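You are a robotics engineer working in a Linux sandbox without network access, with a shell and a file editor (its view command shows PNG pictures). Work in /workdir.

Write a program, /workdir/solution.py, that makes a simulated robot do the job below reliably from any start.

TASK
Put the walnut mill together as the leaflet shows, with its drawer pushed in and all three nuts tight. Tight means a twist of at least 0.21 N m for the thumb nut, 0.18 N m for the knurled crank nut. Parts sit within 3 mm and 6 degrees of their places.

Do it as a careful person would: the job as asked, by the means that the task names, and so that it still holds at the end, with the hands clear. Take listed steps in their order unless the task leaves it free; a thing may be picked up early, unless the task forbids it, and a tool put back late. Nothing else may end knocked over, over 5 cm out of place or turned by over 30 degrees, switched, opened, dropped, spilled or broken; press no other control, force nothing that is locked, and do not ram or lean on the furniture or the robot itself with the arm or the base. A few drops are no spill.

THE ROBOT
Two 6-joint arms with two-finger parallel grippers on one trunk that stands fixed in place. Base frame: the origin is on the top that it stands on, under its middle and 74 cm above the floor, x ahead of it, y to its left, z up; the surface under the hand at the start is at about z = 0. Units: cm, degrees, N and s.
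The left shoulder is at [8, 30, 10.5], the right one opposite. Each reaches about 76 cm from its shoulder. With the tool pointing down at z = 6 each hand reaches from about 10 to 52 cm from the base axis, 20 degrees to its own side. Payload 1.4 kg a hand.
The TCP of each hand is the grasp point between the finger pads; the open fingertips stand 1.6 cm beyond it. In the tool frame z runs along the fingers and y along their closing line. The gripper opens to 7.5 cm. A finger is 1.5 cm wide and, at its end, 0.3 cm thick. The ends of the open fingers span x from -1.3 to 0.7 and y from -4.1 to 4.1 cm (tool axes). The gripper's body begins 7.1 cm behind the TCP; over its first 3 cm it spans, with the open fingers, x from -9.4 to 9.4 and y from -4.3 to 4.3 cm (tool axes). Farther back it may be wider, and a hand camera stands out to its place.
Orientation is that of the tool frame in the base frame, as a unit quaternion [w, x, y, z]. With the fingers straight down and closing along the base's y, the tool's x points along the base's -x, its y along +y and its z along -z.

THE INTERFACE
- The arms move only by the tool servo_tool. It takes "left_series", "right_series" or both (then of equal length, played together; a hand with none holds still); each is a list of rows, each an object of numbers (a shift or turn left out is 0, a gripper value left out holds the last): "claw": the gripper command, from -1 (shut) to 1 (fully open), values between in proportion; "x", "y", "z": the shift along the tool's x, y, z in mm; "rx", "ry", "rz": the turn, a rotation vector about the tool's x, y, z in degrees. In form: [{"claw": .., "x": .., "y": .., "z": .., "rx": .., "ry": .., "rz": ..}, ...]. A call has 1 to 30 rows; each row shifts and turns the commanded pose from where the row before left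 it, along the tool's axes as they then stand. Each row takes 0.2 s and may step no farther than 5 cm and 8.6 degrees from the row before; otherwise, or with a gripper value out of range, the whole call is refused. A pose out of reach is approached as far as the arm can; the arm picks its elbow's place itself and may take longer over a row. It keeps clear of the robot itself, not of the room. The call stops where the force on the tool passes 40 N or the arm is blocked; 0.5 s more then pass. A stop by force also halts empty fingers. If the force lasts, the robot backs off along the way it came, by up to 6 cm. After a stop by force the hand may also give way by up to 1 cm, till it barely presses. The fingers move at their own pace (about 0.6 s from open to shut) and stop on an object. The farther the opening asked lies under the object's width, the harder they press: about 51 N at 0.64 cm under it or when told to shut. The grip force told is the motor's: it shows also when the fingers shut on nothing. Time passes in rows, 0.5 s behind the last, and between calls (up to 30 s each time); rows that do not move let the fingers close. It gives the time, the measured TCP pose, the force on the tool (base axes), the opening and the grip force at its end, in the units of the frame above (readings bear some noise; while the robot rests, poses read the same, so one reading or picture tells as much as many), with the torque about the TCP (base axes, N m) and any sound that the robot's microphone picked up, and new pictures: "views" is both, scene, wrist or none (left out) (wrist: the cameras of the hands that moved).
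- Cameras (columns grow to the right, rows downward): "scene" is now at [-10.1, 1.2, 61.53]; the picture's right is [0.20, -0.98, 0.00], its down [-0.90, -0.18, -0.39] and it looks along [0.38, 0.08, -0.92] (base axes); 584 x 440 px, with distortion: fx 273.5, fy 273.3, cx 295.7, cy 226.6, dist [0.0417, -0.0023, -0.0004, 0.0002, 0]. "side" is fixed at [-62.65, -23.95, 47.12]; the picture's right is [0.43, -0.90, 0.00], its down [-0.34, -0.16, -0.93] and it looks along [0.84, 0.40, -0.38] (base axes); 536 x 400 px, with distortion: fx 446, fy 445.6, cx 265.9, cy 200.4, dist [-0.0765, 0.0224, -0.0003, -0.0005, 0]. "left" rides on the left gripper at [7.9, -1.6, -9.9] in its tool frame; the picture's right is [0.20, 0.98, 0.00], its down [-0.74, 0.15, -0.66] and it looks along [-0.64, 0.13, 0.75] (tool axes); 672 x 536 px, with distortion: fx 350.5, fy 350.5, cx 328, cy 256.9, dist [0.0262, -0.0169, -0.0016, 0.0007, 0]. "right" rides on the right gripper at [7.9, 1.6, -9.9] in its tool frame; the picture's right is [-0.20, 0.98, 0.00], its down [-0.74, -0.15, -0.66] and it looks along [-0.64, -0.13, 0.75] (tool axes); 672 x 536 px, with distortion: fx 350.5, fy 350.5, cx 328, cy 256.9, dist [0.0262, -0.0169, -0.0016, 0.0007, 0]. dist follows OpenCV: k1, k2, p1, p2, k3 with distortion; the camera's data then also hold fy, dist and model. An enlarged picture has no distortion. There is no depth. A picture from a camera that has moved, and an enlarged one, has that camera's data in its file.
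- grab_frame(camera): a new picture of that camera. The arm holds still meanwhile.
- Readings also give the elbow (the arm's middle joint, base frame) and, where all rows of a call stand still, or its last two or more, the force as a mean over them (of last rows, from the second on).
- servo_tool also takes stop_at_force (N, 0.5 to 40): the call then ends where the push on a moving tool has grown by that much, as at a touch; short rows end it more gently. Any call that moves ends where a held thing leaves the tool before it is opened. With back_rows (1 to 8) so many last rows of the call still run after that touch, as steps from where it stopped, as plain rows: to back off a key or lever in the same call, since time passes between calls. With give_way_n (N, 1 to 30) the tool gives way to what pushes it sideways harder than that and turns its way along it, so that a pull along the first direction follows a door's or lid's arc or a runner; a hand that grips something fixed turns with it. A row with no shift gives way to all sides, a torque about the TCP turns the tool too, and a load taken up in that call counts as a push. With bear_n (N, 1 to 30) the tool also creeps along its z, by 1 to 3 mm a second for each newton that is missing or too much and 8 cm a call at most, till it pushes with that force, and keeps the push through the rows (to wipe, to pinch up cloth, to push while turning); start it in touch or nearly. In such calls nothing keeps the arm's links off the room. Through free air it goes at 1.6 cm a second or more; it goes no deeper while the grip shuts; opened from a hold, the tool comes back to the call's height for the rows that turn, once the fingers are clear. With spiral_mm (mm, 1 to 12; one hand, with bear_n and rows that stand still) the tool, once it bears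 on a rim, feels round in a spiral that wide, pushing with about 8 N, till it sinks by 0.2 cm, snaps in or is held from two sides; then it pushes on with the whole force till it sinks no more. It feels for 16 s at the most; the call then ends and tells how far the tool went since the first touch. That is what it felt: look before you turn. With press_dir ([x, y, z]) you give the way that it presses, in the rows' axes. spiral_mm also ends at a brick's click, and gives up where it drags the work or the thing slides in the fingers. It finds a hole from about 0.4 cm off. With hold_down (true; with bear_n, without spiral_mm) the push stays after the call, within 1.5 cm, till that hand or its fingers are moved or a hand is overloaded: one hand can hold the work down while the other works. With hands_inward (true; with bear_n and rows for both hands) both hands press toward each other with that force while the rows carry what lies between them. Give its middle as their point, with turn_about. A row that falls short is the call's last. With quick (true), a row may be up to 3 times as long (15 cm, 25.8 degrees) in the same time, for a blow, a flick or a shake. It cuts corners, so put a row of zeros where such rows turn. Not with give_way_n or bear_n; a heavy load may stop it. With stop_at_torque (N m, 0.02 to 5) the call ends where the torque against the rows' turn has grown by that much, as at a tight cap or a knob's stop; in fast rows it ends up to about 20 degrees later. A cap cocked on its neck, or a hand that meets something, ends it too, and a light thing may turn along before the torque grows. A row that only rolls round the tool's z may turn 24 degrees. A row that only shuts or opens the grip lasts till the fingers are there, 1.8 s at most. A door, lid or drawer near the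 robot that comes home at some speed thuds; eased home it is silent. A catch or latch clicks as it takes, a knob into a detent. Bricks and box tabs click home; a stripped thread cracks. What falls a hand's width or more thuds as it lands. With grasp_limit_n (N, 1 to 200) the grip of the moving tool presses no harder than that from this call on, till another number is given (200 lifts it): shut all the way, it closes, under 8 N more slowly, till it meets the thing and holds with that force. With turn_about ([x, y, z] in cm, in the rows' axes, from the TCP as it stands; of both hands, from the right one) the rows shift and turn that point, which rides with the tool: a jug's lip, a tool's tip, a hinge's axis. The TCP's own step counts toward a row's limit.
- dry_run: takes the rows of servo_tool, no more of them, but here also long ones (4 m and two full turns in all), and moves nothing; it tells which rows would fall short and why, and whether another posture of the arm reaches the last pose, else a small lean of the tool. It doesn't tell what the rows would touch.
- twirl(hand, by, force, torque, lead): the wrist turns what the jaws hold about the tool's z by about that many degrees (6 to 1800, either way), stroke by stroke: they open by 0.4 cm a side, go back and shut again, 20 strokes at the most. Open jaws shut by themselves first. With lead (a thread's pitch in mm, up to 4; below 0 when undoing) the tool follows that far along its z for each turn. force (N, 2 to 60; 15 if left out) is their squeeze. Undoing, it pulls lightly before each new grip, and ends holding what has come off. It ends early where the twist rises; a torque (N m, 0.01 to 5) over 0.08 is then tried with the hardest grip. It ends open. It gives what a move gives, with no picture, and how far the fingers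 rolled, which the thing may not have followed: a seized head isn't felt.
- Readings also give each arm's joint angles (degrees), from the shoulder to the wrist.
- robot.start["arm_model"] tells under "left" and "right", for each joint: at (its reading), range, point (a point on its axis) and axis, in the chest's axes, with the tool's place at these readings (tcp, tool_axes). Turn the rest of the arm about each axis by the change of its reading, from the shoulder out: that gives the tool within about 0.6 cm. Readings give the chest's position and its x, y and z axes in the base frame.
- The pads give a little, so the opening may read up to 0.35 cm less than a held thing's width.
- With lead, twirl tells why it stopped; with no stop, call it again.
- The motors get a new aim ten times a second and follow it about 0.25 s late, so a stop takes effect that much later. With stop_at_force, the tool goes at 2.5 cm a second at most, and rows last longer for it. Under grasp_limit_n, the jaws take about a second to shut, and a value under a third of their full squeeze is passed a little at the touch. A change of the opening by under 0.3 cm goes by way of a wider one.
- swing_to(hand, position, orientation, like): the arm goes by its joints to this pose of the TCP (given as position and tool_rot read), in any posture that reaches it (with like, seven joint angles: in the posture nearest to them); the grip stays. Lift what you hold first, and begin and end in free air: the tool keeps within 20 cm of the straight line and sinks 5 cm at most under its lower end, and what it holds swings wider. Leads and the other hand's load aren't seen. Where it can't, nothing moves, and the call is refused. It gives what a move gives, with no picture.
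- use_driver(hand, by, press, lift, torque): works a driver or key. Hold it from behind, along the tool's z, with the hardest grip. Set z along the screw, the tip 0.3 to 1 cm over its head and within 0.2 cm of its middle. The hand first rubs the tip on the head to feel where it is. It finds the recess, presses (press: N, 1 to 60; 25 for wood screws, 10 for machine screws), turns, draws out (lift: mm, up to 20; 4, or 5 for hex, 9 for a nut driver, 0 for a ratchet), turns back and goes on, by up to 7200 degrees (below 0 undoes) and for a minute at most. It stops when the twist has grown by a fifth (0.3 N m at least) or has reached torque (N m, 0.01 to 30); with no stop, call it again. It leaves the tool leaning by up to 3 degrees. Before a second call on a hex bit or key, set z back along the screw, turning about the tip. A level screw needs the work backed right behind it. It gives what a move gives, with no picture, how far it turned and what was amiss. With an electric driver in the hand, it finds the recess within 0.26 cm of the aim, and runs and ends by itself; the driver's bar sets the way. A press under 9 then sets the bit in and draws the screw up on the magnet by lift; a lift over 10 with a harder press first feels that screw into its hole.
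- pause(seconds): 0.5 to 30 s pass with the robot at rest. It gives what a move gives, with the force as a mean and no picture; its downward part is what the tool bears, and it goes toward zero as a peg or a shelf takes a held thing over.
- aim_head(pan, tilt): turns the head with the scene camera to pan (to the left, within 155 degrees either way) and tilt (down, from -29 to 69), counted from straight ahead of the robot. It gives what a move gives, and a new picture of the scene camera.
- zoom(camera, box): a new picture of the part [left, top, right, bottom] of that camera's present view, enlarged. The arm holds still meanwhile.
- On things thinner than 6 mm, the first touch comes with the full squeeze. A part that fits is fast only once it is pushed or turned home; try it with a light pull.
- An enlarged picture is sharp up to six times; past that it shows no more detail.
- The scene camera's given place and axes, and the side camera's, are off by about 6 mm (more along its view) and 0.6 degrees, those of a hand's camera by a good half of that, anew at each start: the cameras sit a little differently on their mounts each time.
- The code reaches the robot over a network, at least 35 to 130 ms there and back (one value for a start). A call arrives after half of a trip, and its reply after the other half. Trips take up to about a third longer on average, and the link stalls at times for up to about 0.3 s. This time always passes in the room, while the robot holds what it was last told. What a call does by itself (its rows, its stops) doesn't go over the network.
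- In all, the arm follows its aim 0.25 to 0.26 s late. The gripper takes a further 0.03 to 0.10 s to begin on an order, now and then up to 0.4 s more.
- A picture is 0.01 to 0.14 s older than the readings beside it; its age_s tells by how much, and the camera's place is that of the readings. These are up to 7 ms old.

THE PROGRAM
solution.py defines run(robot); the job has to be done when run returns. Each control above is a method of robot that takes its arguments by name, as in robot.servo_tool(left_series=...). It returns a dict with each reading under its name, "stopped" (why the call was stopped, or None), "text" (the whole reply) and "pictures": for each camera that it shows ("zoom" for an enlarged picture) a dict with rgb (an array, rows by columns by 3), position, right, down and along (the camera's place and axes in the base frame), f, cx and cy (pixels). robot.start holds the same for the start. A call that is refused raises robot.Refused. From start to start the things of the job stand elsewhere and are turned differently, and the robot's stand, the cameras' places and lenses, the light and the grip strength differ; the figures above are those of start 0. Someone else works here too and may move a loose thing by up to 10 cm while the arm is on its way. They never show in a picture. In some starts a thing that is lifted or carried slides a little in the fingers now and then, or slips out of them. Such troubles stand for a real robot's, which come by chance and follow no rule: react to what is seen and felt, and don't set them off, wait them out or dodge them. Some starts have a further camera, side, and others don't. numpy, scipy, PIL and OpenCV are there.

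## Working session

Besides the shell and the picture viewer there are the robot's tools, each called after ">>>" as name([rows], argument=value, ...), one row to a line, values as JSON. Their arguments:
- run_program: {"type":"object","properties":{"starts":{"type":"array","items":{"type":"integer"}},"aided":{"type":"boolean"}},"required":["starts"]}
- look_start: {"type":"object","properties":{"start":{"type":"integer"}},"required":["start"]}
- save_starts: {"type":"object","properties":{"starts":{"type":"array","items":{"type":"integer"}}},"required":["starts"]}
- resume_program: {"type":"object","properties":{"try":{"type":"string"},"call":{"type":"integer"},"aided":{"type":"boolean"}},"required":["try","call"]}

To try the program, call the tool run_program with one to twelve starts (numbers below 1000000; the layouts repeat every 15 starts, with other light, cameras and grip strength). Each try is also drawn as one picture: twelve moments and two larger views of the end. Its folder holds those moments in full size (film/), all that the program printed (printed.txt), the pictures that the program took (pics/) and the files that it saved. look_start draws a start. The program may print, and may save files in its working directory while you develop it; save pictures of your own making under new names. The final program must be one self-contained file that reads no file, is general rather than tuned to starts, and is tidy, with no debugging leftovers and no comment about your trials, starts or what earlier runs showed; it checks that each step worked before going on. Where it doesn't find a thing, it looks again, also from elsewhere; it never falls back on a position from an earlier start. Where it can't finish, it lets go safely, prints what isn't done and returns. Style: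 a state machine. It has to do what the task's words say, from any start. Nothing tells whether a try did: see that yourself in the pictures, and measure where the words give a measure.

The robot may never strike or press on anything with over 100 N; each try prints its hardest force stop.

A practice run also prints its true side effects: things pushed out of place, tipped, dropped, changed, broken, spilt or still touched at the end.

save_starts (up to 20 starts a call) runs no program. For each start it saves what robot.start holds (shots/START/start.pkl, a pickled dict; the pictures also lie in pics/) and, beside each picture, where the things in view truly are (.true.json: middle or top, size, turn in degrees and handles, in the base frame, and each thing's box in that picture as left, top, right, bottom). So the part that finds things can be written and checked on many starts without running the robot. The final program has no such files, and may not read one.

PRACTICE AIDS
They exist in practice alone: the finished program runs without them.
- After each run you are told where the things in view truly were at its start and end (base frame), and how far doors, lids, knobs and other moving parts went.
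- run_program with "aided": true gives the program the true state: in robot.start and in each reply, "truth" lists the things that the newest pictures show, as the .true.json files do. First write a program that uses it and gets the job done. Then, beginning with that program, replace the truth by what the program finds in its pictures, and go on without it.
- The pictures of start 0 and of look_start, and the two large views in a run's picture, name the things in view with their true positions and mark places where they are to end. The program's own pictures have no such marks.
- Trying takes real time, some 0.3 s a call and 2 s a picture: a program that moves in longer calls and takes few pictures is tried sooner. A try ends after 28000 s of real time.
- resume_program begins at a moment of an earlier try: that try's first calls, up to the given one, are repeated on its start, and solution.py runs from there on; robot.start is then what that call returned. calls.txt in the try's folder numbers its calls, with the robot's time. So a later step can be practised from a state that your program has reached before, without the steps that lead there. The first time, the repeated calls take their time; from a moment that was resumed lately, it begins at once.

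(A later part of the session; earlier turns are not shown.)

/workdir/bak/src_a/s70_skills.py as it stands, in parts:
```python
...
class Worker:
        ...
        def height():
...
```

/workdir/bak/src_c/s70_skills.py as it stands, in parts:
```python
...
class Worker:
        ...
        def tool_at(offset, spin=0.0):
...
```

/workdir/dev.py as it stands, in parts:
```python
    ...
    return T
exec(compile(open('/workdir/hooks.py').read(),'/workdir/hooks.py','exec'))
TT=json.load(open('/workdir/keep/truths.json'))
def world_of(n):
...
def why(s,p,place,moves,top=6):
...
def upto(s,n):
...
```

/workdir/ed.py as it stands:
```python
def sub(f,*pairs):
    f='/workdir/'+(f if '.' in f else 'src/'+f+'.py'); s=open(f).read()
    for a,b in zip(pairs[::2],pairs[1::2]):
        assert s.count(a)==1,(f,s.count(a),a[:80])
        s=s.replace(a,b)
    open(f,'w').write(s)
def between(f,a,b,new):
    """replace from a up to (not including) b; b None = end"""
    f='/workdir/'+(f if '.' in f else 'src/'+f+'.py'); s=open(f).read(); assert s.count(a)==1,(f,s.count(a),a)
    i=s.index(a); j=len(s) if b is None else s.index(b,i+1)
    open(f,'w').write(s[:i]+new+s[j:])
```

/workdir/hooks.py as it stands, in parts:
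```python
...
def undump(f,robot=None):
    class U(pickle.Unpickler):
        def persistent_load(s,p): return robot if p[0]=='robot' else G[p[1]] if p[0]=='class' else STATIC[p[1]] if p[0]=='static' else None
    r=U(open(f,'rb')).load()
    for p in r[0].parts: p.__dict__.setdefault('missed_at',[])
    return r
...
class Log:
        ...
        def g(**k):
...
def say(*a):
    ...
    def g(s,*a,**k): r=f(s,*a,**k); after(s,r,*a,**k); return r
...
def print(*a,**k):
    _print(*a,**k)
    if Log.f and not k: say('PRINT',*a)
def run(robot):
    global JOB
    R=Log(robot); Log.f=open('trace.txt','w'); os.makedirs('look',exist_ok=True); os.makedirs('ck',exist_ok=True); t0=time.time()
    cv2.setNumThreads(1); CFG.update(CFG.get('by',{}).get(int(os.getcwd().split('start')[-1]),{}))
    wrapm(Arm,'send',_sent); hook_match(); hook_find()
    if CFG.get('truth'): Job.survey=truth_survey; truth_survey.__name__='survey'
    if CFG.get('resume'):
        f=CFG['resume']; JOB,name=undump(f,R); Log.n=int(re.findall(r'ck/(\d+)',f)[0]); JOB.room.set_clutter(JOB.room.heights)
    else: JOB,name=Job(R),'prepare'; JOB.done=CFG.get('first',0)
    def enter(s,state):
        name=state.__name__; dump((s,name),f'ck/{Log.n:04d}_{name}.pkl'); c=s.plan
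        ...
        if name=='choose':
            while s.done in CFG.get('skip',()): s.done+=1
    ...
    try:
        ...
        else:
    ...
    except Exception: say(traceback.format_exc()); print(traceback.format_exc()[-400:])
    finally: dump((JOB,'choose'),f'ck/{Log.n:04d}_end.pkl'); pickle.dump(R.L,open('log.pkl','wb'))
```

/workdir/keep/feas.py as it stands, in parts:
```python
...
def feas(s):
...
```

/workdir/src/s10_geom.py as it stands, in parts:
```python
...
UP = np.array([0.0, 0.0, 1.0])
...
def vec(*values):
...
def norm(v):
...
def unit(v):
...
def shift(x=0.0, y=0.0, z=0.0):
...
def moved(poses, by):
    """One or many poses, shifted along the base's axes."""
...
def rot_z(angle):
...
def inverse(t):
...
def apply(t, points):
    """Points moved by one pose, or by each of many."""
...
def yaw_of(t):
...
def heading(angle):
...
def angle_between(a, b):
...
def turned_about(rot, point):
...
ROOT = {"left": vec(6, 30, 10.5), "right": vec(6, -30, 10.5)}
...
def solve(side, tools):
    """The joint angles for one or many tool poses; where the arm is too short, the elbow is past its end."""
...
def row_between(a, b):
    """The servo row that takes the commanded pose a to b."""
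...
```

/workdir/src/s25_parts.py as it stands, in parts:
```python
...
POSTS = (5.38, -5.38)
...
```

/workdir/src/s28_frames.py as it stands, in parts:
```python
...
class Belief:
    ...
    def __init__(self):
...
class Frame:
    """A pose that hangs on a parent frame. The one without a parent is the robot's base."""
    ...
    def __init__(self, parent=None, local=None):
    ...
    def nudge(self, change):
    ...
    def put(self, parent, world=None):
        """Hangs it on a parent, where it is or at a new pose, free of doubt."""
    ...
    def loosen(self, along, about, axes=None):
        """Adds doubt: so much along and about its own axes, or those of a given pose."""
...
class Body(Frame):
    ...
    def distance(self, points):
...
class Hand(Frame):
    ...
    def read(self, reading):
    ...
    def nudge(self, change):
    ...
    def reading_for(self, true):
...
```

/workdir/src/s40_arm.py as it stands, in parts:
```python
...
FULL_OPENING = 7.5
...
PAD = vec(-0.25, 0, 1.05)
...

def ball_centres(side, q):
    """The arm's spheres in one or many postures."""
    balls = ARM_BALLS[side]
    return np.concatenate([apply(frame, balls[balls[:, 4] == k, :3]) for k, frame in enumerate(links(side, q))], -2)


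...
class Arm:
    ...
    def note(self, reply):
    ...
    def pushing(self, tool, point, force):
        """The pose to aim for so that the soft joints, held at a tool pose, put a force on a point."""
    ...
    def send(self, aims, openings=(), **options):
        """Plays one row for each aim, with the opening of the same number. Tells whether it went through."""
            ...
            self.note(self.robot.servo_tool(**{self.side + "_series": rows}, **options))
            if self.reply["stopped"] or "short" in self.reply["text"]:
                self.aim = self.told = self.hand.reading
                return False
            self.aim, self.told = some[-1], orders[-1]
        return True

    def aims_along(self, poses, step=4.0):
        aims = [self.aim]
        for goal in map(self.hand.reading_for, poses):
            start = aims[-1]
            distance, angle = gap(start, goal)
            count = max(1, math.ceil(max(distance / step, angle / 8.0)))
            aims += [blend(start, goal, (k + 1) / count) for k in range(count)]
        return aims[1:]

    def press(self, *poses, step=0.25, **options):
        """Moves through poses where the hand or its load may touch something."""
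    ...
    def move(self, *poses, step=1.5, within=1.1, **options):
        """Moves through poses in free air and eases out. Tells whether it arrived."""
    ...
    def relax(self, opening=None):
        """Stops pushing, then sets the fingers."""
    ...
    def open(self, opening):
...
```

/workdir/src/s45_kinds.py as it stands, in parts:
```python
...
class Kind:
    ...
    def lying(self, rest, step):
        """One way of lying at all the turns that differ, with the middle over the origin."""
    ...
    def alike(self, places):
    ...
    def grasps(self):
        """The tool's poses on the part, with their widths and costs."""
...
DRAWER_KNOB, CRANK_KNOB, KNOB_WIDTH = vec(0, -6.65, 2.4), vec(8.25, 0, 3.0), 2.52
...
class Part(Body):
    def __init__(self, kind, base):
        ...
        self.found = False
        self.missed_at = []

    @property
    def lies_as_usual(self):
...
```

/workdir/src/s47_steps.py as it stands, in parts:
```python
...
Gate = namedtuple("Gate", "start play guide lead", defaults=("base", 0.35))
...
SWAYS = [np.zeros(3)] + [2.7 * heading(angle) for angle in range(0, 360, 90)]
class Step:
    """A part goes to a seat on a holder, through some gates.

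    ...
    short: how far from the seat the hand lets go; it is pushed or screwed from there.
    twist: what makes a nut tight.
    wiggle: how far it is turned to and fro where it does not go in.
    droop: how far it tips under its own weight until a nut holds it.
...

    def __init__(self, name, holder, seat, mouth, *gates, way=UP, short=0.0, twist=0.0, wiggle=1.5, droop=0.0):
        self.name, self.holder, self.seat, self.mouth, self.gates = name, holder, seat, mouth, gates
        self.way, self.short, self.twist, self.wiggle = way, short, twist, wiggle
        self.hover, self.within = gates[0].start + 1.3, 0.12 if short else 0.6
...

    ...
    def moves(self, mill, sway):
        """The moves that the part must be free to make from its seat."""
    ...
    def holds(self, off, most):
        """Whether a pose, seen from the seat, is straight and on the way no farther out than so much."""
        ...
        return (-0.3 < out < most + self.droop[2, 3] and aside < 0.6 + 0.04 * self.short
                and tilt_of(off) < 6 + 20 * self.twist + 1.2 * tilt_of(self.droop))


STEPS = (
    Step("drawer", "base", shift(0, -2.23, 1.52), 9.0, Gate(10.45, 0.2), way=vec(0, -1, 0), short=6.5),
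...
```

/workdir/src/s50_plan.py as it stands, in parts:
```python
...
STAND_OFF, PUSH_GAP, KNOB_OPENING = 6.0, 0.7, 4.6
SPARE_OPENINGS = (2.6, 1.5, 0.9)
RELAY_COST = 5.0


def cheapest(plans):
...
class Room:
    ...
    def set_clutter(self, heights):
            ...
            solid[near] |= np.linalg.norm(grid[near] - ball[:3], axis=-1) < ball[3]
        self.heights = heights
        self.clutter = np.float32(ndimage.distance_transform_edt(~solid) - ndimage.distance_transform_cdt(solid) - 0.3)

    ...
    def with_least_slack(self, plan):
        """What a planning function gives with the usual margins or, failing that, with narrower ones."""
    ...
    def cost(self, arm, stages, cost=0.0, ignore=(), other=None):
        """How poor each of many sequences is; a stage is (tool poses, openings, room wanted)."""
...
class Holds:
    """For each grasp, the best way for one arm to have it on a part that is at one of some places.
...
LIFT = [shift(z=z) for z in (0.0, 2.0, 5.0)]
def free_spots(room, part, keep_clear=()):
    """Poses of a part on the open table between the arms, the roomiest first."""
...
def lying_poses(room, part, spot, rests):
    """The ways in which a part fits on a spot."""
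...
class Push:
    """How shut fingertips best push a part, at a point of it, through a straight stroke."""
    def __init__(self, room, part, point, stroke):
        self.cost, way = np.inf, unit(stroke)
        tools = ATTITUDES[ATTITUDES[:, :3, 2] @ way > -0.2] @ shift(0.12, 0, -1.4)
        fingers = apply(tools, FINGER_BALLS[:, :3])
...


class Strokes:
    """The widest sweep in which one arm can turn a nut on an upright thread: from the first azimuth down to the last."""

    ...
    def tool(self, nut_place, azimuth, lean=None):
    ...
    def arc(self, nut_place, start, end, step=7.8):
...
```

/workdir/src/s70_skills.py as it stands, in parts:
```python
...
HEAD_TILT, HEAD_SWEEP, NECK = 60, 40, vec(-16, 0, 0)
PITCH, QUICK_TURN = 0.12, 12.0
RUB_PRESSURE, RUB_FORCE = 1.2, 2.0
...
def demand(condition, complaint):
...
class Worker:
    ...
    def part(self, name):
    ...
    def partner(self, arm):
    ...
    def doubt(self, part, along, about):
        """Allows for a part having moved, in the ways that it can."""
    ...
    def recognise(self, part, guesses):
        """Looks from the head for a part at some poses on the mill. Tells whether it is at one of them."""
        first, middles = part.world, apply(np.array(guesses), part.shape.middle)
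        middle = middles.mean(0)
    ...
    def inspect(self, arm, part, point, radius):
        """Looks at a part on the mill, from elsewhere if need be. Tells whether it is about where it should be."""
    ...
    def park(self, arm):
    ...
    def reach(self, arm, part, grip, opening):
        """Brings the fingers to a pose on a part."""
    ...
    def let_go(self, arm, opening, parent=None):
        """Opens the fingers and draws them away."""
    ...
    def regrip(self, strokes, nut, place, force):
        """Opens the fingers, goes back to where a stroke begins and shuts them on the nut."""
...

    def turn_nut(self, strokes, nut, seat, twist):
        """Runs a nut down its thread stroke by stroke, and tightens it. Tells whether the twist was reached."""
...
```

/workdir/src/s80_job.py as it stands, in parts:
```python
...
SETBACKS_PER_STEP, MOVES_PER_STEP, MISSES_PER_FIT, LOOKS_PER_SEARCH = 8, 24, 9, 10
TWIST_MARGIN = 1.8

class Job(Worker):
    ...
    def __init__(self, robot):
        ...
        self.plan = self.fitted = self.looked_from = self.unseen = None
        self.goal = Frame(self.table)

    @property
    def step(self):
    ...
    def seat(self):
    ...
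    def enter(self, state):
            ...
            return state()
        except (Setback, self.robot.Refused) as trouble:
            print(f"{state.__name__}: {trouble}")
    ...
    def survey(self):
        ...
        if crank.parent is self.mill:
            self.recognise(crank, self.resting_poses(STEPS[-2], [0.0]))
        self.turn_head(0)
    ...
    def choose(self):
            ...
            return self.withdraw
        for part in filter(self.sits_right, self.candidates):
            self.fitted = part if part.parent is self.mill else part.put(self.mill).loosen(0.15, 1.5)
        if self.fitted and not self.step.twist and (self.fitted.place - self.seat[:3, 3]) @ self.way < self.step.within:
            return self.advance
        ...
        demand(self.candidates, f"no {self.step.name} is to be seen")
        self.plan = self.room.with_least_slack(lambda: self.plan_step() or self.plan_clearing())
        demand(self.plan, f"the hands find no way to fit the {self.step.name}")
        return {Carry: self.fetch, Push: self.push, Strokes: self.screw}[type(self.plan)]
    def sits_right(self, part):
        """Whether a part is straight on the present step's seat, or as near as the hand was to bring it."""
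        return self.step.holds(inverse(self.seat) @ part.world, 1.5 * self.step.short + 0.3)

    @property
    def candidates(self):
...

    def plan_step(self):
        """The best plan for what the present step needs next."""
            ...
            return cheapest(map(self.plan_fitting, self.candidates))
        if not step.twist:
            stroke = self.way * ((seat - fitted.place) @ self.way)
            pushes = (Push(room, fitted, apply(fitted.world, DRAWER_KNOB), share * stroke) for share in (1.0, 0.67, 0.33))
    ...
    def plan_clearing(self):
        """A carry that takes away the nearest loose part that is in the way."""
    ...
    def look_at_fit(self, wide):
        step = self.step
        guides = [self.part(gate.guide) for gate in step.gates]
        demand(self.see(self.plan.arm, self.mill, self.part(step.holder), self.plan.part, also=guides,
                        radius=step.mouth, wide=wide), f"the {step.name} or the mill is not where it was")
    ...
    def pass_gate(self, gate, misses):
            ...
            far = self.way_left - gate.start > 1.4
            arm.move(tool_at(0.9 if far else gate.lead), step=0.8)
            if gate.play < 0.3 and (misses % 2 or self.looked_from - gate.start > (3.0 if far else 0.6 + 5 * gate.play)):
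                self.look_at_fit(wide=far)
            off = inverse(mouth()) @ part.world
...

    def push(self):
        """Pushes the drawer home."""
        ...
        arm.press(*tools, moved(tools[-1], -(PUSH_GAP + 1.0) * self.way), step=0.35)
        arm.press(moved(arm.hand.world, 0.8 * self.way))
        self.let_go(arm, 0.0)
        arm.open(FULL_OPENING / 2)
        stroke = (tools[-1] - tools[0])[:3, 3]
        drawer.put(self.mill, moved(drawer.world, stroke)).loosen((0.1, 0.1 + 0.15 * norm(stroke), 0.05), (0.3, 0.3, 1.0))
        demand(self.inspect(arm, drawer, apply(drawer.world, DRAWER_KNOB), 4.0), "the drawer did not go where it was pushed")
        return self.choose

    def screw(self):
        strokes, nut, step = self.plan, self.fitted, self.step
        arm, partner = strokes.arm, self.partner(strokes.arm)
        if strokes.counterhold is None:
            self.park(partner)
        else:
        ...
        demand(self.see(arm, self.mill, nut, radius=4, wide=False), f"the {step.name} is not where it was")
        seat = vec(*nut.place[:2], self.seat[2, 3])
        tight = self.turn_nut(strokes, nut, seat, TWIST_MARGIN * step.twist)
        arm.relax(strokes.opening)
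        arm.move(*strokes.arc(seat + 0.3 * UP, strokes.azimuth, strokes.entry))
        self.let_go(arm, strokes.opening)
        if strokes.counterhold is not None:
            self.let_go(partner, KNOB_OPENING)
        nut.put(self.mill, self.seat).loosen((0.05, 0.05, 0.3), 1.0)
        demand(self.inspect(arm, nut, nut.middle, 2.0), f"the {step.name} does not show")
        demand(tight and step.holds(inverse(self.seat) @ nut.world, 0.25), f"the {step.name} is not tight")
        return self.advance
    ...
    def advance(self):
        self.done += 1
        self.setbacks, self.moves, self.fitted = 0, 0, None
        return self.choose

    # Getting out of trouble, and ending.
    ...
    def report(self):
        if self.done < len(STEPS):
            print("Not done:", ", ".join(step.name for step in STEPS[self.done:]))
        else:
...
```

```bash
cd /workdir; cp -r src bak/src_h; cat > /tmp/e.py <<'E'
from ed import *
sub('s47_steps','''    twist: what makes a nut tight.
''','''    twist: what makes a nut tight; with none it is only run down.
''',
'''    def __init__(self, name, holder, seat, mouth, *gates, way=UP, short=0.0, twist=0.0, wiggle=1.5, droop=0.0):
        self.name, self.holder, self.seat, self.mouth, self.gates = name, holder, seat, mouth, gates
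''','''    def __init__(self, verb, name, seat, mouth, *gates, holder="base", way=UP, short=0.0, twist=0.0, wiggle=1.5, droop=0.0):
        self.task, self.screwed = f"{verb} the {name}", name.endswith("nut")
        self.name, self.holder, self.seat, self.mouth, self.gates = name, holder, seat, mouth, gates
''','6 + 20 * self.twist','6 + 4 * self.screwed')
s=open('src/s47_steps.py').read(); s=s[:s.index('STEPS = (')]+'''def drawer_step(verb):
    return Step(verb, "drawer", shift(0, -2.23, 1.52), 9.0, Gate(10.45, 0.2), way=vec(0, -1, 0), short=6.5)


def thumb_nut_step(verb, post, twist):
    return Step(verb, "thumb nut", shift(POSTS[post], 0, 17.0), 2.8, Gate(1.8, 0.08), short=0.75, twist=twist)


CRANK_STEP = Step("fit", "crank", shift(z=12.6), 6.0, Gate(2.3, 0.13, "spindle"), Gate(0.7, 0.08, "spindle"),
                  holder="spindle", wiggle=7.0, droop=14.0)
# One thumb nut alone would tip the bridge, so the first is tightened only once the second is down.
STEPS = (
    drawer_step("push in"),
    Step("fit", "burr ring", shift(z=9.8), 4.5, Gate(0.8, 0.08), wiggle=3.0),
    Step("fit", "spindle", shift(z=6.6), 8.0, Gate(5.2, 1.0), Gate(2.0, 0.15, "burr ring"), Gate(1.2, 0.06)),
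    Step("fit", "hopper", shift(z=10.6), 6.0, Gate(10.9, 0.6), Gate(1.2, 0.08, "burr ring")),
    Step("fit", "bridge", shift(z=16.0), 7.0, Gate(5.5, 0.5, "spindle"), Gate(3.9, 0.25, "spindle"),
         Gate(3.25, 0.3, "spindle"), Gate(2.9, 0.08, lead=0.1), Gate(0.68, 0.06)),
    Step("fit", "bushing", shift(z=16.0), 3.0, Gate(5.5, 0.25, "spindle"), Gate(3.9, 0.1, "spindle"),
         Gate(3.2, 0.08, "spindle"), Gate(1.0, 0.08, "bridge")),
    thumb_nut_step("run down", 0, 0.0),
    thumb_nut_step("screw on", 1, 0.21),
    thumb_nut_step("tighten", 0, 0.21),
    CRANK_STEP,
    Step("screw on", "crank nut", shift(z=20.0), 2.8, Gate(1.5, 0.08, "spindle"), short=0.6, twist=0.18),
    drawer_step("check"))
'''
open('src/s47_steps.py','w').write(s)
sub('s45_kinds','''        self.missed_at = []
''','''        self.missed_at = []
        self.turned = 0.0
''')
sub('s40_arm','''

def ball_centres''','''MOUNT_ROOM = (4.1, 10.1, 7.1)  # Nothing fits over an arm's mounting plate up to this height.


def ball_centres''',
'''            if self.reply["stopped"] or "short" in self.reply["text"]:
                self.aim = self.told = self.hand.reading
                return False
            self.aim, self.told = some[-1], orders[-1]
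        return True
''','''            if self.reply["stopped"] or "short" in self.reply["text"]:
                self.take_up_order()
                return False
            self.aim, self.told = some[-1], orders[-1]
        return True

    def take_up_order(self):
        """After a call that ended early, makes the measured pose the ordered one, as any stop does."""
        for sign in (1, -1):
            if not self.reply["stopped"]:
                row = row_between(self.hand.reading, moved(self.hand.reading, 0.3 * sign * UP))
                self.note(self.robot.servo_tool(**{self.side + "_series": [row] * 2}, stop_at_force=0.5))
        self.aim = self.told = self.hand.reading
''')
sub('s50_plan','''        self.heights = heights
''','''        for root in ROOT.values():
            solid |= (abs(grid - np.float32(root * (1, 1, 0))) < MOUNT_ROOM).all(-1)
        self.heights = heights
''',
'''        self.cost, way = np.inf, unit(stroke)
''','''        self.cost, self.part, way = np.inf, part, unit(stroke)
''',
'''class Strokes:''','''def plan_nudge(room, mill, lane, movable, most):
    """A push of at most so many cm on the mill's side that takes points in front of it clear of all that is not movable."""
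    options, foot = [], apply(mill.world, mill.shape.skin)
    for side, along, length in product((0, 90, 180), (-5, -2.5, 0, 2.5, 5), np.arange(0.8, most, 0.3)):
        point = apply(mill.world @ rot_z(side), (6.2, along, 4.0))
        stroke, lever = -length * heading(yaw_of(mill.world) + side), (point - mill.middle) * (1, 1, 0)
        angle = math.degrees(np.cross(lever, stroke)[2] / (SLIDING_RADIUS ** 2 + lever @ lever))
        slide = moved(turned_about(rot_z(angle), point), stroke)
        freed = room.distance(apply(slide, lane), [mill, *movable]).min()
        if freed > LANE_ROOM / 2 and room.distance(apply(slide, foot), [mill]).min() > LANE_ROOM / 2:
            options.append((length - 4 * min(freed, 2 * LANE_ROOM), point, stroke))
    pushes = (Push(room, mill, point, stroke) for _, point, stroke in sorted(options, key=lambda option: option[0])[:25])
    return next((push for push in pushes if np.isfinite(push.cost)), None)


class Strokes:''',
'''RELAY_COST = 5.0
''','''RELAY_COST = 5.0
LANE_ROOM, SLIDING_RADIUS = 0.8, 9.0
''')
sub('s70_skills','apply(np.array(guesses), part.shape.middle)','np.array([apply(guess, part.shape.middle) for guess in guesses])',
'PITCH, QUICK_TURN = 0.12, 12.0','THREAD, QUICK_TURN = 6 * 360, 12.0')
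s=open('src/s70_skills.py').read(); s=s[:s.index('    def turn_nut')]+'''    def run_down(self, strokes, nut, seat, length):
        """Turns a nut down a thread of some length, stroke by stroke, until it is all but on its seat or goes no farther."""
        arm, stops = strokes.arm, 0
        while nut.turned < THREAD - 80 and stops < 4:
            place = seat + UP * length * (1 - nut.turned / THREAD)
            self.regrip(strokes, nut, place, 30)
            first, last = strokes.azimuth, max(strokes.last, strokes.first - (THREAD - 50 - nut.turned))
            ahead = strokes.arc(place - 0.2 * UP, strokes.first, last, QUICK_TURN)
            free = arm.send([arm.hand.reading_for(tool) for tool in ahead], quick=True, stop_at_torque=0.45)
            stops = 0 if free else stops + 1
            nut.turned += first - strokes.azimuth

    def tighten(self, strokes, nut, seat, twist):
        """Turns a nut on in small steps. Tells whether the twist rose by so much over what it took before, and stayed."""
        arm, felt = strokes.arm, []
        while len(felt) < 130:
            self.regrip(strokes, nut, seat, 200)
            for azimuth in np.arange(strokes.first - 5, strokes.last - 1, -5):
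                arm.press(strokes.tool(seat, azimuth + 2.5), strokes.tool(seat, azimuth))
                felt.append(arm.twist)
                dragging = np.clip(np.median([0] + felt[-30:-9]), 0.12, 0.25)
                if len(felt) > 4 and np.median(felt[-5:]) > dragging + twist:
                    return True
                demand(norm(arm.lag) < 2.0, f"the mill gives way under the {nut.kind.name}")
        return False

    def shove(self, arm, tool, stroke):
        """Pushes what stands before a tool pose through a stroke, no harder than it takes."""
        way, gone, force = unit(stroke), 0.0, 0.0
        while gone < norm(stroke) + PUSH_GAP and force < 18:
            ahead = moved(tool, (gone + 0.3) * way)
            arm.press(arm.pushing(ahead, apply(ahead, PAD), force * way))
            before, gone = gone, (arm.pad - apply(tool, PAD)) @ way
            force += 1.0 * (gone < before + 0.1)
        arm.relax()
'''
open('src/s70_skills.py','w').write(s)
sub('s80_job','TWIST_MARGIN = 1.8','TWIST_MARGIN, MOST_NUDGE = 1.7, 4.6',
'''        self.goal = Frame(self.table)

''','''        self.goal, self.nudged = Frame(self.table), 0.0

''',
'except (Setback, self.robot.Refused) as trouble','except Exception as trouble',
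'STEPS[-2], [0.0]','CRANK_STEP, [0.0]',
'''        for part in filter(self.sits_right, self.candidates):
''','''        for part in filter(self.sits_right, self.parts):
''','not self.step.twist and','not self.step.screwed and',
'''        self.plan = self.room.with_least_slack(lambda: self.plan_step() or self.plan_clearing())
''','''        self.plan = self.room.with_least_slack(self.plan_making_room)
        if self.plan:
            return self.nudge
        self.plan = self.room.with_least_slack(lambda: self.plan_step() or self.plan_clearing())
''',
'''        return self.step.holds(inverse(self.seat) @ part.world, 1.5 * self.step.short + 0.3)
''','''        step = self.step
        return part.found and part.kind.name == step.name and step.holds(inverse(self.seat) @ part.world, 1.5 * step.short + 0.3)
''',
'''    def plan_step(self):''','''    def plan_making_room(self):
        """A nudge of the mill, if something that cannot be taken away is in the drawer's way."""
        if self.fitted or self.step.way[2] or self.room.distance(self.lane, [self.mill, *self.loose_parts]).min() > LANE_ROOM:
            return None
        return plan_nudge(self.room, self.mill, self.lane, self.loose_parts, MOST_NUDGE - self.nudged)

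    def plan_step(self):''','        if not step.twist:\n','        if not step.screwed:\n',
'''            arm.move(tool_at(0.9 if far else gate.lead), step=0.8)
''','''            arm.move(tool_at(0.9 if far else gate.lead), step=0.8)
            demand(norm(arm.lag) < 2.2, f"something is in the {part.kind.name}'s way")
''',
'''    def push(self):''','''    def nudge(self):
        """Pushes the mill a little aside."""
        arm, mill, tools = self.plan.arm, self.mill, self.plan.tools
        grip, stroke = inverse(mill.world) @ tools[0], (tools[-1] - tools[0])[:3, 3]
        self.park(self.partner(arm))
        self.reach(arm, mill, grip, 0.0)
        self.nudged += norm(stroke)
        self.shove(arm, mill.world @ grip, stroke)
        self.draw_back(arm, stroke)
        self.doubt(mill.put(self.table, moved(mill.world, stroke)), 0.4, 2 * norm(stroke))
        return self.survey

    def draw_back(self, arm, stroke):
        arm.press(moved(arm.hand.world, -0.8 * unit(stroke)))
        self.let_go(arm, 0.0)
        arm.open(FULL_OPENING / 2)

    def push(self):''',
'''        arm.press(moved(arm.hand.world, 0.8 * self.way))
        self.let_go(arm, 0.0)
        arm.open(FULL_OPENING / 2)
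        stroke = (tools[-1] - tools[0])[:3, 3]
        drawer.put(self.mill, moved(drawer.world, stroke)).loosen((0.1, 0.1 + 0.15 * norm(stroke), 0.05), (0.3, 0.3, 1.0))
        demand(self.inspect(arm, drawer, apply(drawer.world, DRAWER_KNOB), 4.0), "the drawer did not go where it was pushed")
        return self.choose
''','''        stroke = (tools[-1] - tools[0])[:3, 3]
        self.draw_back(arm, stroke)
        drawer.put(self.mill, moved(drawer.world, stroke)).loosen((0.1, 0.15 * norm(stroke), 0.05), (0.3, 0.3, 1.0))
        return self.check_drawer

    def check_drawer(self):
        drawer = self.part("drawer").loosen((0.03, 0.15, 0.01), 0.1)
        demand(self.inspect(self.plan.arm, drawer, apply(drawer.world, DRAWER_KNOB), 4.0), "the drawer does not show")
        return self.choose
''',
'''        seat = vec(*nut.place[:2], self.seat[2, 3])
        tight = self.turn_nut(strokes, nut, seat, TWIST_MARGIN * step.twist)
''','''        seat = vec(*nut.place[:2], self.seat[2, 3])
        turned = THREAD * np.clip(1.05 - (nut.place - seat)[2] / step.short, 0, 1)
        if abs(turned - nut.turned) > THREAD / 4:
            nut.turned = turned
        self.run_down(strokes, nut, seat, step.short)
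        tight = not step.twist or self.tighten(strokes, nut, seat, TWIST_MARGIN * step.twist)
''','f"the {step.name} is not tight")','f"the {step.name} is not home")',
'''        self.setbacks, self.moves, self.fitted = 0, 0, None
        return self.choose
''','''        self.setbacks, self.moves, self.fitted = 0, 0, None
        return self.check_drawer if self.done == len(STEPS) - 1 else self.choose
''','step.name for step in STEPS[self.done:]','step.task for step in STEPS[self.done:]')
sub('hooks.py',"p.__dict__.setdefault('missed_at',[])","p.__dict__.setdefault('missed_at',[]); p.__dict__.setdefault('turned',0.); r[0].__dict__.setdefault('nudged',0.)",
"    if Log.f and not k: say('PRINT',*a)","    if Log.f and not k:\n        say('PRINT',*a)\n        if sys.exc_info()[0] not in (None,Setback,KeyboardInterrupt): say('CRASH',traceback.format_exc())")
E
PYTHONPATH=. python3 /tmp/e.py; cat src/s28_frames.py | sed -n '/^class Frame/,/^class Hand/p' | head -70; cat keep/feas.py
```

```text
class Frame:
    """A pose that hangs on a parent frame. The one without a parent is the robot's base."""

    basis = np.eye(6)

    def __init__(self, parent=None, local=None):
        self.parent, self.local = parent, np.eye(4) if local is None else local
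        self.belief = Belief() if parent is None else parent.belief

    @property
    def world(self):
        return self.local if self.parent is None else self.parent.world @ self.local

    @property
    def place(self):
        return self.world[:3, 3].copy()

    def hangs_on(self, other):
        return self is other or (self.parent is not None and self.parent.hangs_on(other))

    def nudge(self, change):
        self.local = self.local @ twisted(change)

    def put(self, parent, world=None):
        """Hangs it on a parent, where it is or at a new pose, free of doubt."""
        self.local = inverse(parent.world) @ (self.world if world is None else world)
        self.parent = parent
        self.belief.fade(self, 0.0)
        return self

    @contextmanager
    def imagined(self, world):
        """Has it at another pose for a while."""
        local, self.local = self.local, inverse(self.parent.world) @ world
        yield
        self.local = local

    def loosen(self, along, about, axes=None):
        """Adds doubt: so much along and about its own axes, or those of a given pose."""
        spread = np.diag(np.r_[np.broadcast_to(along, 3), np.broadcast_to(about, 3)])
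        if axes is not None:
            spread = twist_map(inverse(axes) @ self.world) @ spread
        self.belief.widen(self, spread @ spread.T)
        return self


class Body(Frame):
    def __init__(self, shape, parent, local=None):
        super().__init__(parent, local)
        self.shape = shape

    @property
    def middle(self):
        return apply(self.world, self.shape.middle)

    @property
    def corners(self):
        return apply(self.world, self.shape.corners)

    def distance(self, points):
        return self.shape.distance(apply(inverse(self.world), points))

    def loosen_flat(self, along, about):
        """Adds the doubt of a thing that may have slid on the table."""
        return self.loosen((along, along, 0), (0, 0, about), shift(*self.middle))


class Hand(Frame):
exec(open('/workdir/dev.py').read())
def feas(s):
    out=[]; room=s.room
    for s.done,step in enumerate(STEPS):
        s.fitted=None
        if not s.candidates: out.append(step.name[:7]+':?'); continue
        p=s.candidates[0]; o=step.name[:7]+':'; seat=None
        for it in range(7):
            c=room.with_least_slack(lambda: s.plan_step() or s.plan_clearing())
            if c is None: o+='NONE'; break
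            if isinstance(c,Carry):
                if c.part.kind is not p.kind: o+='(%s)'%c.part.kind.name[:7]
                tool=c.goal@c.grip; o+=f"{c.arm.side[0].upper()}{c.cost:.0f}"+(f"@{angle_between(tool[:3,2],-UP):.0f}" if c.final else '>')+'~'*bool(c.final and norm(c.sway))
                if c.final:
                    p=c.part; seat=c.goal if step.name=='crank' else s.seat@rot_z(40*(step.name=='spindle'))
                    if not step.short: break
                    s.fitted=p.put(s.mill,moved(seat,s.way*step.short)); seat=None
                else: c.part.put(s.table,c.goal)
            elif isinstance(c,Push):
                o+=f'/{c.arm.side[0]}{c.cost:.0f}'
                break
                o+='[%s %.0fcm %.0f]'%(c.part.kind.name,norm(apply(c.moves[-1],c.part.place)-c.part.place),yaw_of(c.moves[-1])); c.part.put(s.table,c.moves[-1]@c.part.world)
            else: o+=f'/{c.arm.side[0]}{c.cost:.0f}@{c.lean}x{c.first-c.last:.0f}'; break
        p.put(s.mill,s.seat if seat is None else seat)
        out.append(o)
    return ' '.join(out)
if __name__=='__main__':
  for n in map(int,sys.argv[1:]):
    t0=time.time(); o=feas(world_of(n)); print(n,f'{time.time()-t0:.0f}s',o,flush=True)
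```

```bash
cd /workdir; cat > /tmp/e.py <<'E'
from ed import *
sub('s28_frames','''        yield
        self.local = local
''','''        try:
            yield
        finally:
            self.local = local
''')
sub('keep/feas.py',"        if not s.candidates: out.append(step.name[:7]+':?'); continue\n","        if not s.candidates: continue\n",
"            c=room.with","""            c=room.with_least_slack(s.plan_making_room)
            if not s.done and not s.fitted: o+='<%.1f>'%room.distance(s.lane,[s.mill,*s.loose_parts]).min()
            if c:
                pt=apply(c.tools[0],PAD); st=(c.tools[1]-c.tools[0])[:3,3]; lv=(pt-s.mill.middle)*(1,1,0); an=math.degrees(np.cross(lv,st)[2]/(81+lv@lv))
                o+=f'[nudge {c.arm.side} {c.cost:.1f} {pt} {st} {an:.0f} q{solve(c.arm.side,c.tools[0]).round()}]'; s.nudged+=norm(st); s.mill.put(s.table,moved(turned_about(rot_z(an),pt),st)@s.mill.world); continue
            c=room.with""")
E
PYTHONPATH=. python3 /tmp/e.py; export OMP_NUM_THREADS=1; (python3 keep/feas.py 4 0 1 2 3 5 6 > /tmp/f1 2>&1 &  python3 keep/feas.py 8 7 9 10 11 12 13 14 > /tmp/f2 2>&1; wait); cat /tmp/f1 /tmp/f2
```

```text
4 43s drawer:<-4.4>L10@5/r3 burr ri:L7@15 spindle:R3@80 hopper:L5@50 bridge:R14>R7@45~ bushing:R4@50 thumb n:R2@40/r6@42x105 thumb n:L11@30/l9@30x75 crank:R4@45 crank n:L4@40/l10@36x68
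0 90s drawer:<3.3>(thumb n)L2><3.3>L4@5/l2 burr ri:L7@40 spindle:R15>L6@85 hopper:L2@50 bridge:R9>R3@35 bushing:R8@35~ thumb n:L1@35/r5@36x105 thumb n:R6@45/l7@24x105 crank:R6@50 crank n:L1@35/l7@36x98
1 70s drawer:<8.0>L3@10/l2 burr ri:L7@40 spindle:R5@70 hopper:L3@45 bridge:L15>R5@45 bushing:L2@40 thumb n:L2@35/l6@30x90 thumb n:R1@35/r6@42x105 crank:R10>L3@40 crank n:L2@40/l7@36x105
2 78s drawer:<1.0>R5@35/r2 burr ri:L4@15 spindle:R18>R4@60 hopper:R2@50 bridge:R9>L2@30 bushing:L2@35 thumb n:R1@35/r6@30x105 thumb n:R2@30/l5@30x105 crank:R3@40 crank n:L2@40/l8@42x105
3 44s drawer:<5.6>(crank n)L1><5.6>L7><5.6>L1@15/l1 burr ri:L5@15 spindle:L7@70 hopper:L3@50 bridge:L7@25~ bushing:L1@40 thumb n:L1@35/l5@36x120 thumb n:R2@40/r7@36x82 crank:R4@35 crank n:L1@40/l7@36x90
5 44s drawer:<14.3>L2@15/l1 burr ri:L11>L5@15 spindle:R2@90 hopper:L2@50 bridge:R14>L2@35 bushing:L1@35 thumb n:L2@35/l6@30x105 thumb n:L3@30/l6@24x120 crank:L4@40 crank n:L2@40/l7@36x90
6 85s drawer:<1.9>L4@5/r2 burr ri:L14>L7@40 spindle:R16>R5@85 hopper:L5@55 bridge:R14>R7@45~ bushing:L2@35 thumb n:L2@35/l6@24x120 thumb n:L4@35/l6@24x120 crank:R12>L3@40 crank n:L3@35/l7@36x98
8 99s drawer:<1.7>L13@5/l3 burr ri:L5@15 spindle:L10>R4@65 hopper:L4@50 bridge:R3@35 bushing:L3@35 thumb n:R2@40/r5@36x105 thumb n:R5@45/l8@30x75 crank:R9>R3@40 crank n:R3@40/l9@36x75
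7 61s drawer:<8.4>L1@15/l1 burr ri:L7@20 spindle:L7@65 hopper:L3@55 bridge:R9>L2@35 bushing:L1@40 thumb n:L1@35/l5@36x120 thumb n:L3@40/l9@36x68 crank:L3@40 crank n:R3@45/r9@48x82
9 71s drawer:<2.1>(burr ri)L0><2.1>(bushing)L1><2.1>L15><2.1>R9@35/r2 burr ri:R9@40 spindle:L5@55 hopper:L3@50 bridge:R11>R4@40 bushing:R2@45 thumb n:L2@40/l6@24x120 thumb n:R1@35/r5@36x105 crank:L3@40 crank n:R2@45/l8@42x98
10 115s drawer:<11.1>(hopper)L0><11.1>L10><11.1>L4@5/r2 burr ri:L7@40 spindle:L5@60 hopper:L3@40 bridge:NONE bushing:L3@40 thumb n:L2@35/l6@24x120 thumb n:L1@35/l7@30x90 crank:L10>L3@40 crank n:L2@40/l7@36x98
11 52s drawer:<2.0>R15@10/r2 burr ri:R7@40 spindle:R8@70 hopper:L2@55 bridge:R8@35 bushing:L1@40 thumb n:R3@35/r6@30x98 thumb n:L1@35/l5@36x105 crank:R5@40 crank n:L2@40/r7@36x90
12 68s drawer:<1.4>L4@0/l4 burr ri:L8@40 spindle:L9@80 hopper:L2@50 bridge:R6@40 bushing:L2@35 thumb n:R1@35/r5@36x105 thumb n:L2@40/l6@24x120 crank:R6@50 crank n:L3@45/l8@42x105
13 63s drawer:<25.4>R4@10/r1 burr ri:R12>R7@40 spindle:L4@80 hopper:R2@55 bridge:R5@45 bushing:R2@40 thumb n:L7@45/l17@36x38 thumb n:L13@45/r5@42x112 crank:R5@40 crank n:L5@45/r9@48x98
14 48s drawer:<6.5>L2@5/r1 burr ri:L7@15 spindle:L8>R1@80 hopper:L8@40~ bridge:L10@40 bushing:L5@40 thumb n:L3@35/l7@24x105 thumb n:R6@45/r8@48x82 crank:R4@50 crank n:L6@40/l11@36x60
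```

```bash
cd /workdir; export OMP_NUM_THREADS=1; cat > /tmp/a.py <<'E'
exec(open('dev.py').read())
s=world_of(4); room=s.room; mill=s.mill; lane=s.lane; foot=apply(mill.world,mill.shape.skin)
print(mill.place,room.distance(foot,[mill]).min(),foot[room.distance(foot,[mill]).argmin()],len(foot))
for side,along,length in product((0,90,180),(-5,-2.5,0,2.5,5),(4.4,)):
    point = apply(mill.world @ rot_z(side), (6.2, along, 4.0))
    stroke, lever = -length * heading(yaw_of(mill.world) + side), (point - mill.middle) * (1, 1, 0)
    angle = math.degrees(np.cross(lever, stroke)[2] / (SLIDING_RADIUS ** 2 + lever @ lever))
    slide = moved(turned_about(rot_z(angle), point), stroke)
    freed = room.distance(apply(slide, lane), [mill, *s.loose_parts]).min()
    print(side,along,point,round(angle),round(freed,1),room.distance(apply(slide, foot), [mill]).min().round(1),[Push(room,mill,point+UP*z,stroke).cost for z in (0,2,5.5)] if freed>-2 else '')
s=world_of(10); upto(s,4); p=s.candidates[0]; print(p.middle,yaw_of(p.world))
why(s,p,p.world,LIFT,3); why(s,p,s.seat,s.step.moves(s.mill.world,SWAYS[0]),4)
E
python3 /tmp/a.py
```

```text
[21.85 18.93  0.  ] -0.77986014 [10.26 25.54  0.13] 56
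0 -5 [17.18 12.48  4.  ] -5 -5.2 0.8 
0 -2.5 [19.67 12.61  4.  ] 0 -4.9 -1.3 
0 0 [22.17 12.74  4.  ] 5 -5.3 -2.4 
0 2.5 [24.67 12.87  4.  ] 9 -4.8 -3.0 
0 5 [27.16 13.    4.  ] 11 -4.8 -3.3 
90 -5 [28.3  14.26  4.  ] -7 -4.8 -4.1 
90 -2.5 [28.17 16.76  4.  ] -4 -4.7 -4.8 
90 0 [28.04 19.26  4.  ] 0 -3.6 -5.2 
90 2.5 [27.91 21.75  4.  ] 4 -3.0 -5.0 
90 5 [27.78 24.25  4.  ] 7 -2.1 -4.5 
180 -5 [26.52 25.39  4.  ] -11 -4.1 -0.4 
180 -2.5 [24.02 25.26  4.  ] -9 -3.0 -0.5 
180 0 [21.52 25.12  4.  ] -5 -1.6 -0.2 [inf, np.float64(7.560853279694799), np.float64(6.0938622325547005)]
180 2.5 [19.03 24.99  4.  ] 0 0.8 -0.3 [inf, np.float64(10.004864989349018), np.float64(7.609304758959636)]
180 5 [16.53 24.86  4.  ] 5 1.5 -0.4 [inf, inf, np.float64(10.950659367277513)]
[  4.4 -14.1   0.5] 37.0
left pad [4.2 0.  1. ] lean 10 az -143 q [-89.  34.  83.  57.   8.  54.] jr 19@6 strain 0.1 clear [0.29 0.83 1.48] [0 3 4]
left pad [4.2 0.  1. ] lean 35 az 37 q [ -69.   25.  112.   31.   33. -110.] jr 8@0 strain 1.1 clear [0.24 0.32 0.47] [3 0 4]
left pad [2.5 0.  1. ] lean 15 az -143 q [-89.  34.  84.  53.  12.  53.] jr 22@6 strain 0.1 clear [0.23 0.47 1.5 ] [0 3 0]
right pad [2.5 0.  1. ] lean 0 az 37 q [ 79. -10. 139.  52.  -0.  42.] jr 21@6 strain 0.1 clear [0.4  1.69 2.75] [0 3 0]
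right pad [-0.  0.  1.] lean 0 az 37 q [ 85. -15. 142.  53.  -0.  48.] jr 20@6 strain 0.1 clear [0.4  0.45 1.7 ] [3 3 0]
right pad [4.2 0.  1. ] lean 0 az 37 q [ 76.  -7. 136.  51.  -0.  39.] jr 22@6 strain 0.0 clear [0.4  2.68 3.6 ] [3 3 0]
left pad [ 4.2 -0.   1. ] lean 45 az 61 q [-19.  -7. 104.  73. -44. -76.] jr -4@4 strain 3.2 clear [0.22 0.52 1.06] [0 0 0]
left pad [ 4.2 -0.   0.9] lean 50 az 61 q [-22.  -7. 106.  73. -50. -79.] jr -4@8 strain 3.5 clear [0.24 0.39 1.08] [0 0 0]
left pad [4.2 0.  1. ] lean 40 az 61 q [-16.  -7. 102.  74. -39. -73.] jr -5@4 strain 3.3 clear [0.19 0.47 1.05] [0 0 0]
right pad [0. 0. 1.] lean 75 az 61 q [ 67.  29.  89. -13.   5.   1.] jr 49@4 strain 0.0 clear [0.72 0.6  1.05] [0 0 0]
right pad [-0.  0.  1.] lean 65 az 61 q [66. 33. 75.  8.  5.  2.] jr 28@4 strain 0.6 clear [0.67 0.59 1.23] [0 0 0]
right pad [-0.   0.   0.9] lean 70 az 61 q [67. 30. 82. -3.  5.  2.] jr 40@4 strain 0.0 clear [0.7  0.59 1.05] [0 0 0]
right pad [-2.5 -0.   0.9] lean 60 az 61 q [67. 29. 75. 15.  5.  3.] jr 27@4 strain 0.7 clear [0.43 0.89 2.98] [5 0 0]
```

```bash
cd /workdir; export OMP_NUM_THREADS=1; cat > /tmp/e.py <<'E'
from ed import *
sub('s50_plan','''    for side, along, length in product((0, 90, 180), (-5, -2.5, 0, 2.5, 5), np.arange(0.8, most, 0.3)):
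        point = apply(mill.world @ rot_z(side), (6.2, along, 4.0))
''','''    least = min(LANE_ROOM / 2, room.distance(foot, [mill]).min() - 0.2)
    for side, along, (out, height), length in product((0, 90, 180), np.linspace(-5, 5, 5), MILL_SIDE, np.arange(0.8, most, 0.3)):
        point = apply(mill.world @ rot_z(side), (out, along, height))
''','[mill]).min() > LANE_ROOM / 2:','[mill]).min() > least:','(length - 4 * min','(length + 0.1 * height - 4 * min',
'LANE_ROOM, SLIDING_RADIUS = 0.8, 9.0','LANE_ROOM, SLIDING_RADIUS, MILL_SIDE = 0.8, 9.0, ((6.2, 5.0), (6.8, 9.55))')
E
PYTHONPATH=. python3 /tmp/e.py; cat > /tmp/a.py <<'E'
exec(open('dev.py').read())
s=world_of(4); c=s.room.with_least_slack(s.plan_making_room); print(c.arm.side,c.cost,apply(c.tools,[PAD])[:,0],solve(c.arm.side,c.tools),c.tools[0][:3,2])
s=world_of(10); upto(s,4); p=s.candidates[0]; room=s.room; kind=p.kind; G=kind.grasps[0]
print(s.mill.place,yaw_of(s.mill.world))
lean=np.array([np.sign(g[0,2])*angle_between(g[:3,2],-UP) for g in G]); x=np.array([apply(g,PAD)[0] for g in G])
for room.slack in (0,.4):
  for a in s.arms.values():
    for sway in SWAYS:
        h=Holds(room,a,kind.grasps,kind.alike([s.seat]),s.step.moves(s.mill.world,sway),[p]); ok=np.flatnonzero(np.isfinite(h.cost))
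        print(room.slack,a.side,sway.round(),' '.join(f'{x[k]:.0f}@{lean[k]:.0f}:{h.cost[k]:.0f}' for k in sorted(ok,key=lambda k:abs(lean[k]))[:7]))
    h=Holds(room,a,kind.grasps,moved(kind.lying(kind.rests[0],30),vec(45,-10,0)),LIFT,s.parts); ok=np.flatnonzero(np.isfinite(h.cost))
    print(' table',' '.join(f'{x[k]:.0f}@{lean[k]:.0f}:{h.cost[k]:.0f}' for k in ok if x[k]>4))
E
python3 /tmp/a.py
```

```text
left 7.459874127574913 [[16.44 26.7   9.92]
 [16.67 22.31  9.92]] [[ -4.12 -50.01 137.04  73.31   3.7  -19.76]
 [-30.09 -46.04 136.24  70.44  -5.11 -44.21]] [ 0.33 -0.09 -0.94]
[32.17 26.54  0.  ] 61.0
0 left [0. 0. 0.] 
0 left [3. 0. 0.] 
0 left [0. 3. 0.] 
0 left [-3.  0.  0.] 
0 left [-0. -3.  0.] 
 table 
0 right [0. 0. 0.] -4@55:1 -2@55:5 -4@60:0 -2@60:1 0@60:4 -4@65:0 -2@65:1
0 right [3. 0. 0.] -4@55:1 -2@55:3 -4@60:0 -2@60:1 0@60:3 -4@65:0 -2@65:1
0 right [0. 3. 0.] -4@70:1 -2@70:3 -4@75:0 -2@75:1 0@75:3 -4@80:0 -2@80:1
0 right [-3.  0.  0.] -4@55:1 -4@60:0 -2@60:1 0@60:5 -4@65:0 -2@65:1 0@65:2
0 right [-0. -3.  0.] -4@45:8 -4@50:1 -2@50:3 -4@55:0 -2@55:1 0@55:3 -4@60:0
 table 4@-40:3 4@-35:2 4@-30:2 4@-25:3 4@-20:8
0.4 left [0. 0. 0.] 
0.4 left [3. 0. 0.] 
0.4 left [0. 3. 0.] 
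0.4 left [-3.  0.  0.] -4@-30:6 4@30:5 -4@-35:7 4@35:5 4@40:5 4@45:5
0.4 left [-0. -3.  0.] 
 table 
0.4 right [0. 0. 0.] -4@55:1 -2@55:5 -4@60:0 -2@60:1 0@60:4 -4@65:0 -2@65:1
0.4 right [3. 0. 0.] -4@55:1 -2@55:3 -4@60:0 -2@60:1 0@60:3 -4@65:0 -2@65:1
0.4 right [0. 3. 0.] -4@70:1 -2@70:3 -4@75:0 -2@75:1 0@75:3 -4@80:0 -2@80:1
0.4 right [-3.  0.  0.] -4@55:1 -4@60:0 -2@60:1 0@60:5 -4@65:0 -2@65:1 0@65:2
0.4 right [-0. -3.  0.] -4@45:8 -4@50:1 -2@50:3 -4@55:0 -2@55:1 0@55:3 -4@60:0
 table 4@-45:8 4@-40:3 4@-35:2 4@-30:2 4@-25:3 4@-20:7
```

```bash
cd /workdir; export OMP_NUM_THREADS=1; cat > /tmp/a.py <<'E'
exec(open('dev.py').read())
s=world_of(10); upto(s,4); p=s.candidates[0]; room=s.room; kind=p.kind; G=kind.grasps[0]
print([(t['name'],t['centre'][:2]) for t in TT[10]])
lean=np.array([np.sign(g[0,2])*angle_between(g[:3,2],-UP) for g in G]); x=np.array([apply(g,PAD)[0] for g in G])
room.slack=.4
for spot in free_spots(room,p):
    P=lying_poses(room,p,spot,kind.rests[:1]); print(spot,len(P))
    for a in s.arms.values():
        if not P: continue
        h=Holds(room,a,kind.grasps,kind.alike(P),LIFT[::2],[p]); ok=np.flatnonzero(np.isfinite(h.cost))
        print(' ',a.side,' '.join(f'{lean[k]:.0f}:{h.cost[k]:.0f}' for k in ok if x[k]>4),'|',' '.join(f'{lean[k]:.0f}:{h.cost[k]:.0f}' for k in ok if x[k]<-4))
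c=s.plan_step(); print(c and (c.arm.side,c.cost,c.final))
E
python3 /tmp/a.py
```

```text
[('walnut mill base', [34.4, 25.3]), ('nut drawer', [57.4, 43.8]), ('burr ring', [40.2, 41.9]), ('burr spindle', [35.5, 3.5]), ('mill hopper', [48.7, 11.9]), ('bridge bar', [4.4, -14.1]), ('brass bushing', [49.8, 29.9]), ('mill crank', [16.7, -3.4]), ('thumb nut', [18.4, -13.6]), ('thumb nut', [40.5, 4.2]), ('knurled crank nut', [33.4, -22.4]), ('bag of walnuts', [20.5, -38.9]), ('spindle block', [30.1, -6.0]), ('leaflet', [59.9, -5.3]), ('tea tin', [2.5, -59.8])]
[16.  10.   0.5] 6
  left -35:7 -30:5 -25:3 -20:2 -15:1 -10:1 -5:1 0:0 5:0 10:0 15:1 20:1 25:1 30:1 35:1 40:2 45:3 | -35:2 -30:1 -25:1 -20:1 -15:1 -10:1 -5:0 0:0 5:1 10:1 15:1 20:2 25:2 30:3 35:3
  right -30:3 -25:2 -20:1 -15:1 -10:1 -5:1 0:1 5:1 10:1 15:1 20:1 25:1 30:1 35:1 40:2 45:3 | -35:2 -30:1 -25:1 -20:1 -15:1 -10:1 -5:1 0:1 5:0 10:0 15:1 20:1 25:1 30:1 35:1 40:2 45:3
[26.   8.   0.5] 6
  left -40:7 -35:2 -30:1 -25:1 -20:2 -15:2 -10:1 -5:1 0:0 5:0 10:0 15:1 20:1 25:1 30:1 35:1 40:1 45:3 | -35:4 -30:3 -25:2 -20:1 -15:1 -10:1 -5:0 0:0 5:0 10:0 15:1 20:1 25:1 30:1 35:2 40:2 45:5
  right -45:8 -40:3 -35:2 -30:1 -25:1 -20:1 -15:1 -10:1 -5:1 0:1 5:1 10:1 15:1 20:1 25:1 30:1 35:1 40:2 45:3 | -35:3 -30:2 -25:2 -20:1 -15:1 -10:1 -5:1 0:1 5:0 10:0 15:1 20:1 25:1 30:1 35:1 40:2 45:3
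[ 20.  -24.    0.5] 6
  left 35:7 40:4 45:3 | 20:3 25:1 30:1 35:2 40:3 45:5
  right -35:8 -30:4 -25:2 -20:1 -15:1 -10:1 -5:1 0:1 5:1 10:2 15:3 20:8 25:5 30:3 35:4 40:5 45:13 | -35:3 -30:2 -25:2 -20:3 -15:3 -10:3 -5:2 0:2 5:2 10:3 15:3 20:4 25:7
[48.  10.   0.5] 5
  left -35:7 -30:4 -25:3 -20:2 -15:1 -10:1 -5:1 0:2 5:2 10:4 15:5 20:2 25:1 30:1 35:1 40:2 45:3 | -35:3 -30:2 -25:2 -20:2 -15:3 -10:3 -5:4 0:4 5:1 10:0 15:1 20:1 25:1 30:1 35:1 40:2 45:3
  right 40:6 45:8 | 25:2 30:1 35:2 40:2 45:3
[ 26.  -16.    0.5] 1
  left 25:2 30:1 35:1 40:2 45:3 | 5:8 10:1 15:1 20:1 25:1 30:2 35:2 40:3 45:4
  right -30:3 -25:2 -20:2 -15:1 -10:1 -5:1 0:1 5:1 10:1 15:1 20:1 25:1 30:1 35:2 40:2 45:4 | -35:3 -30:2 -25:1 -20:1 -15:1 -10:1 -5:1 0:1 5:1 10:1 15:1 20:1 25:2 30:3 35:4
[16.  20.   0.5] 2
  left -40:7 -35:4 -30:3 -25:2 -20:1 -15:1 -10:1 -5:1 0:2 5:5 10:7 15:7 20:8 25:8 30:10 35:12 40:13 | -35:10 -30:9 -25:10 -20:9 -15:8 -5:11 0:9 5:9 10:11
  right 30:8 35:8 40:8 45:9 | 10:4 15:2 20:1 25:1 30:1 35:1 40:2 45:3
None
```

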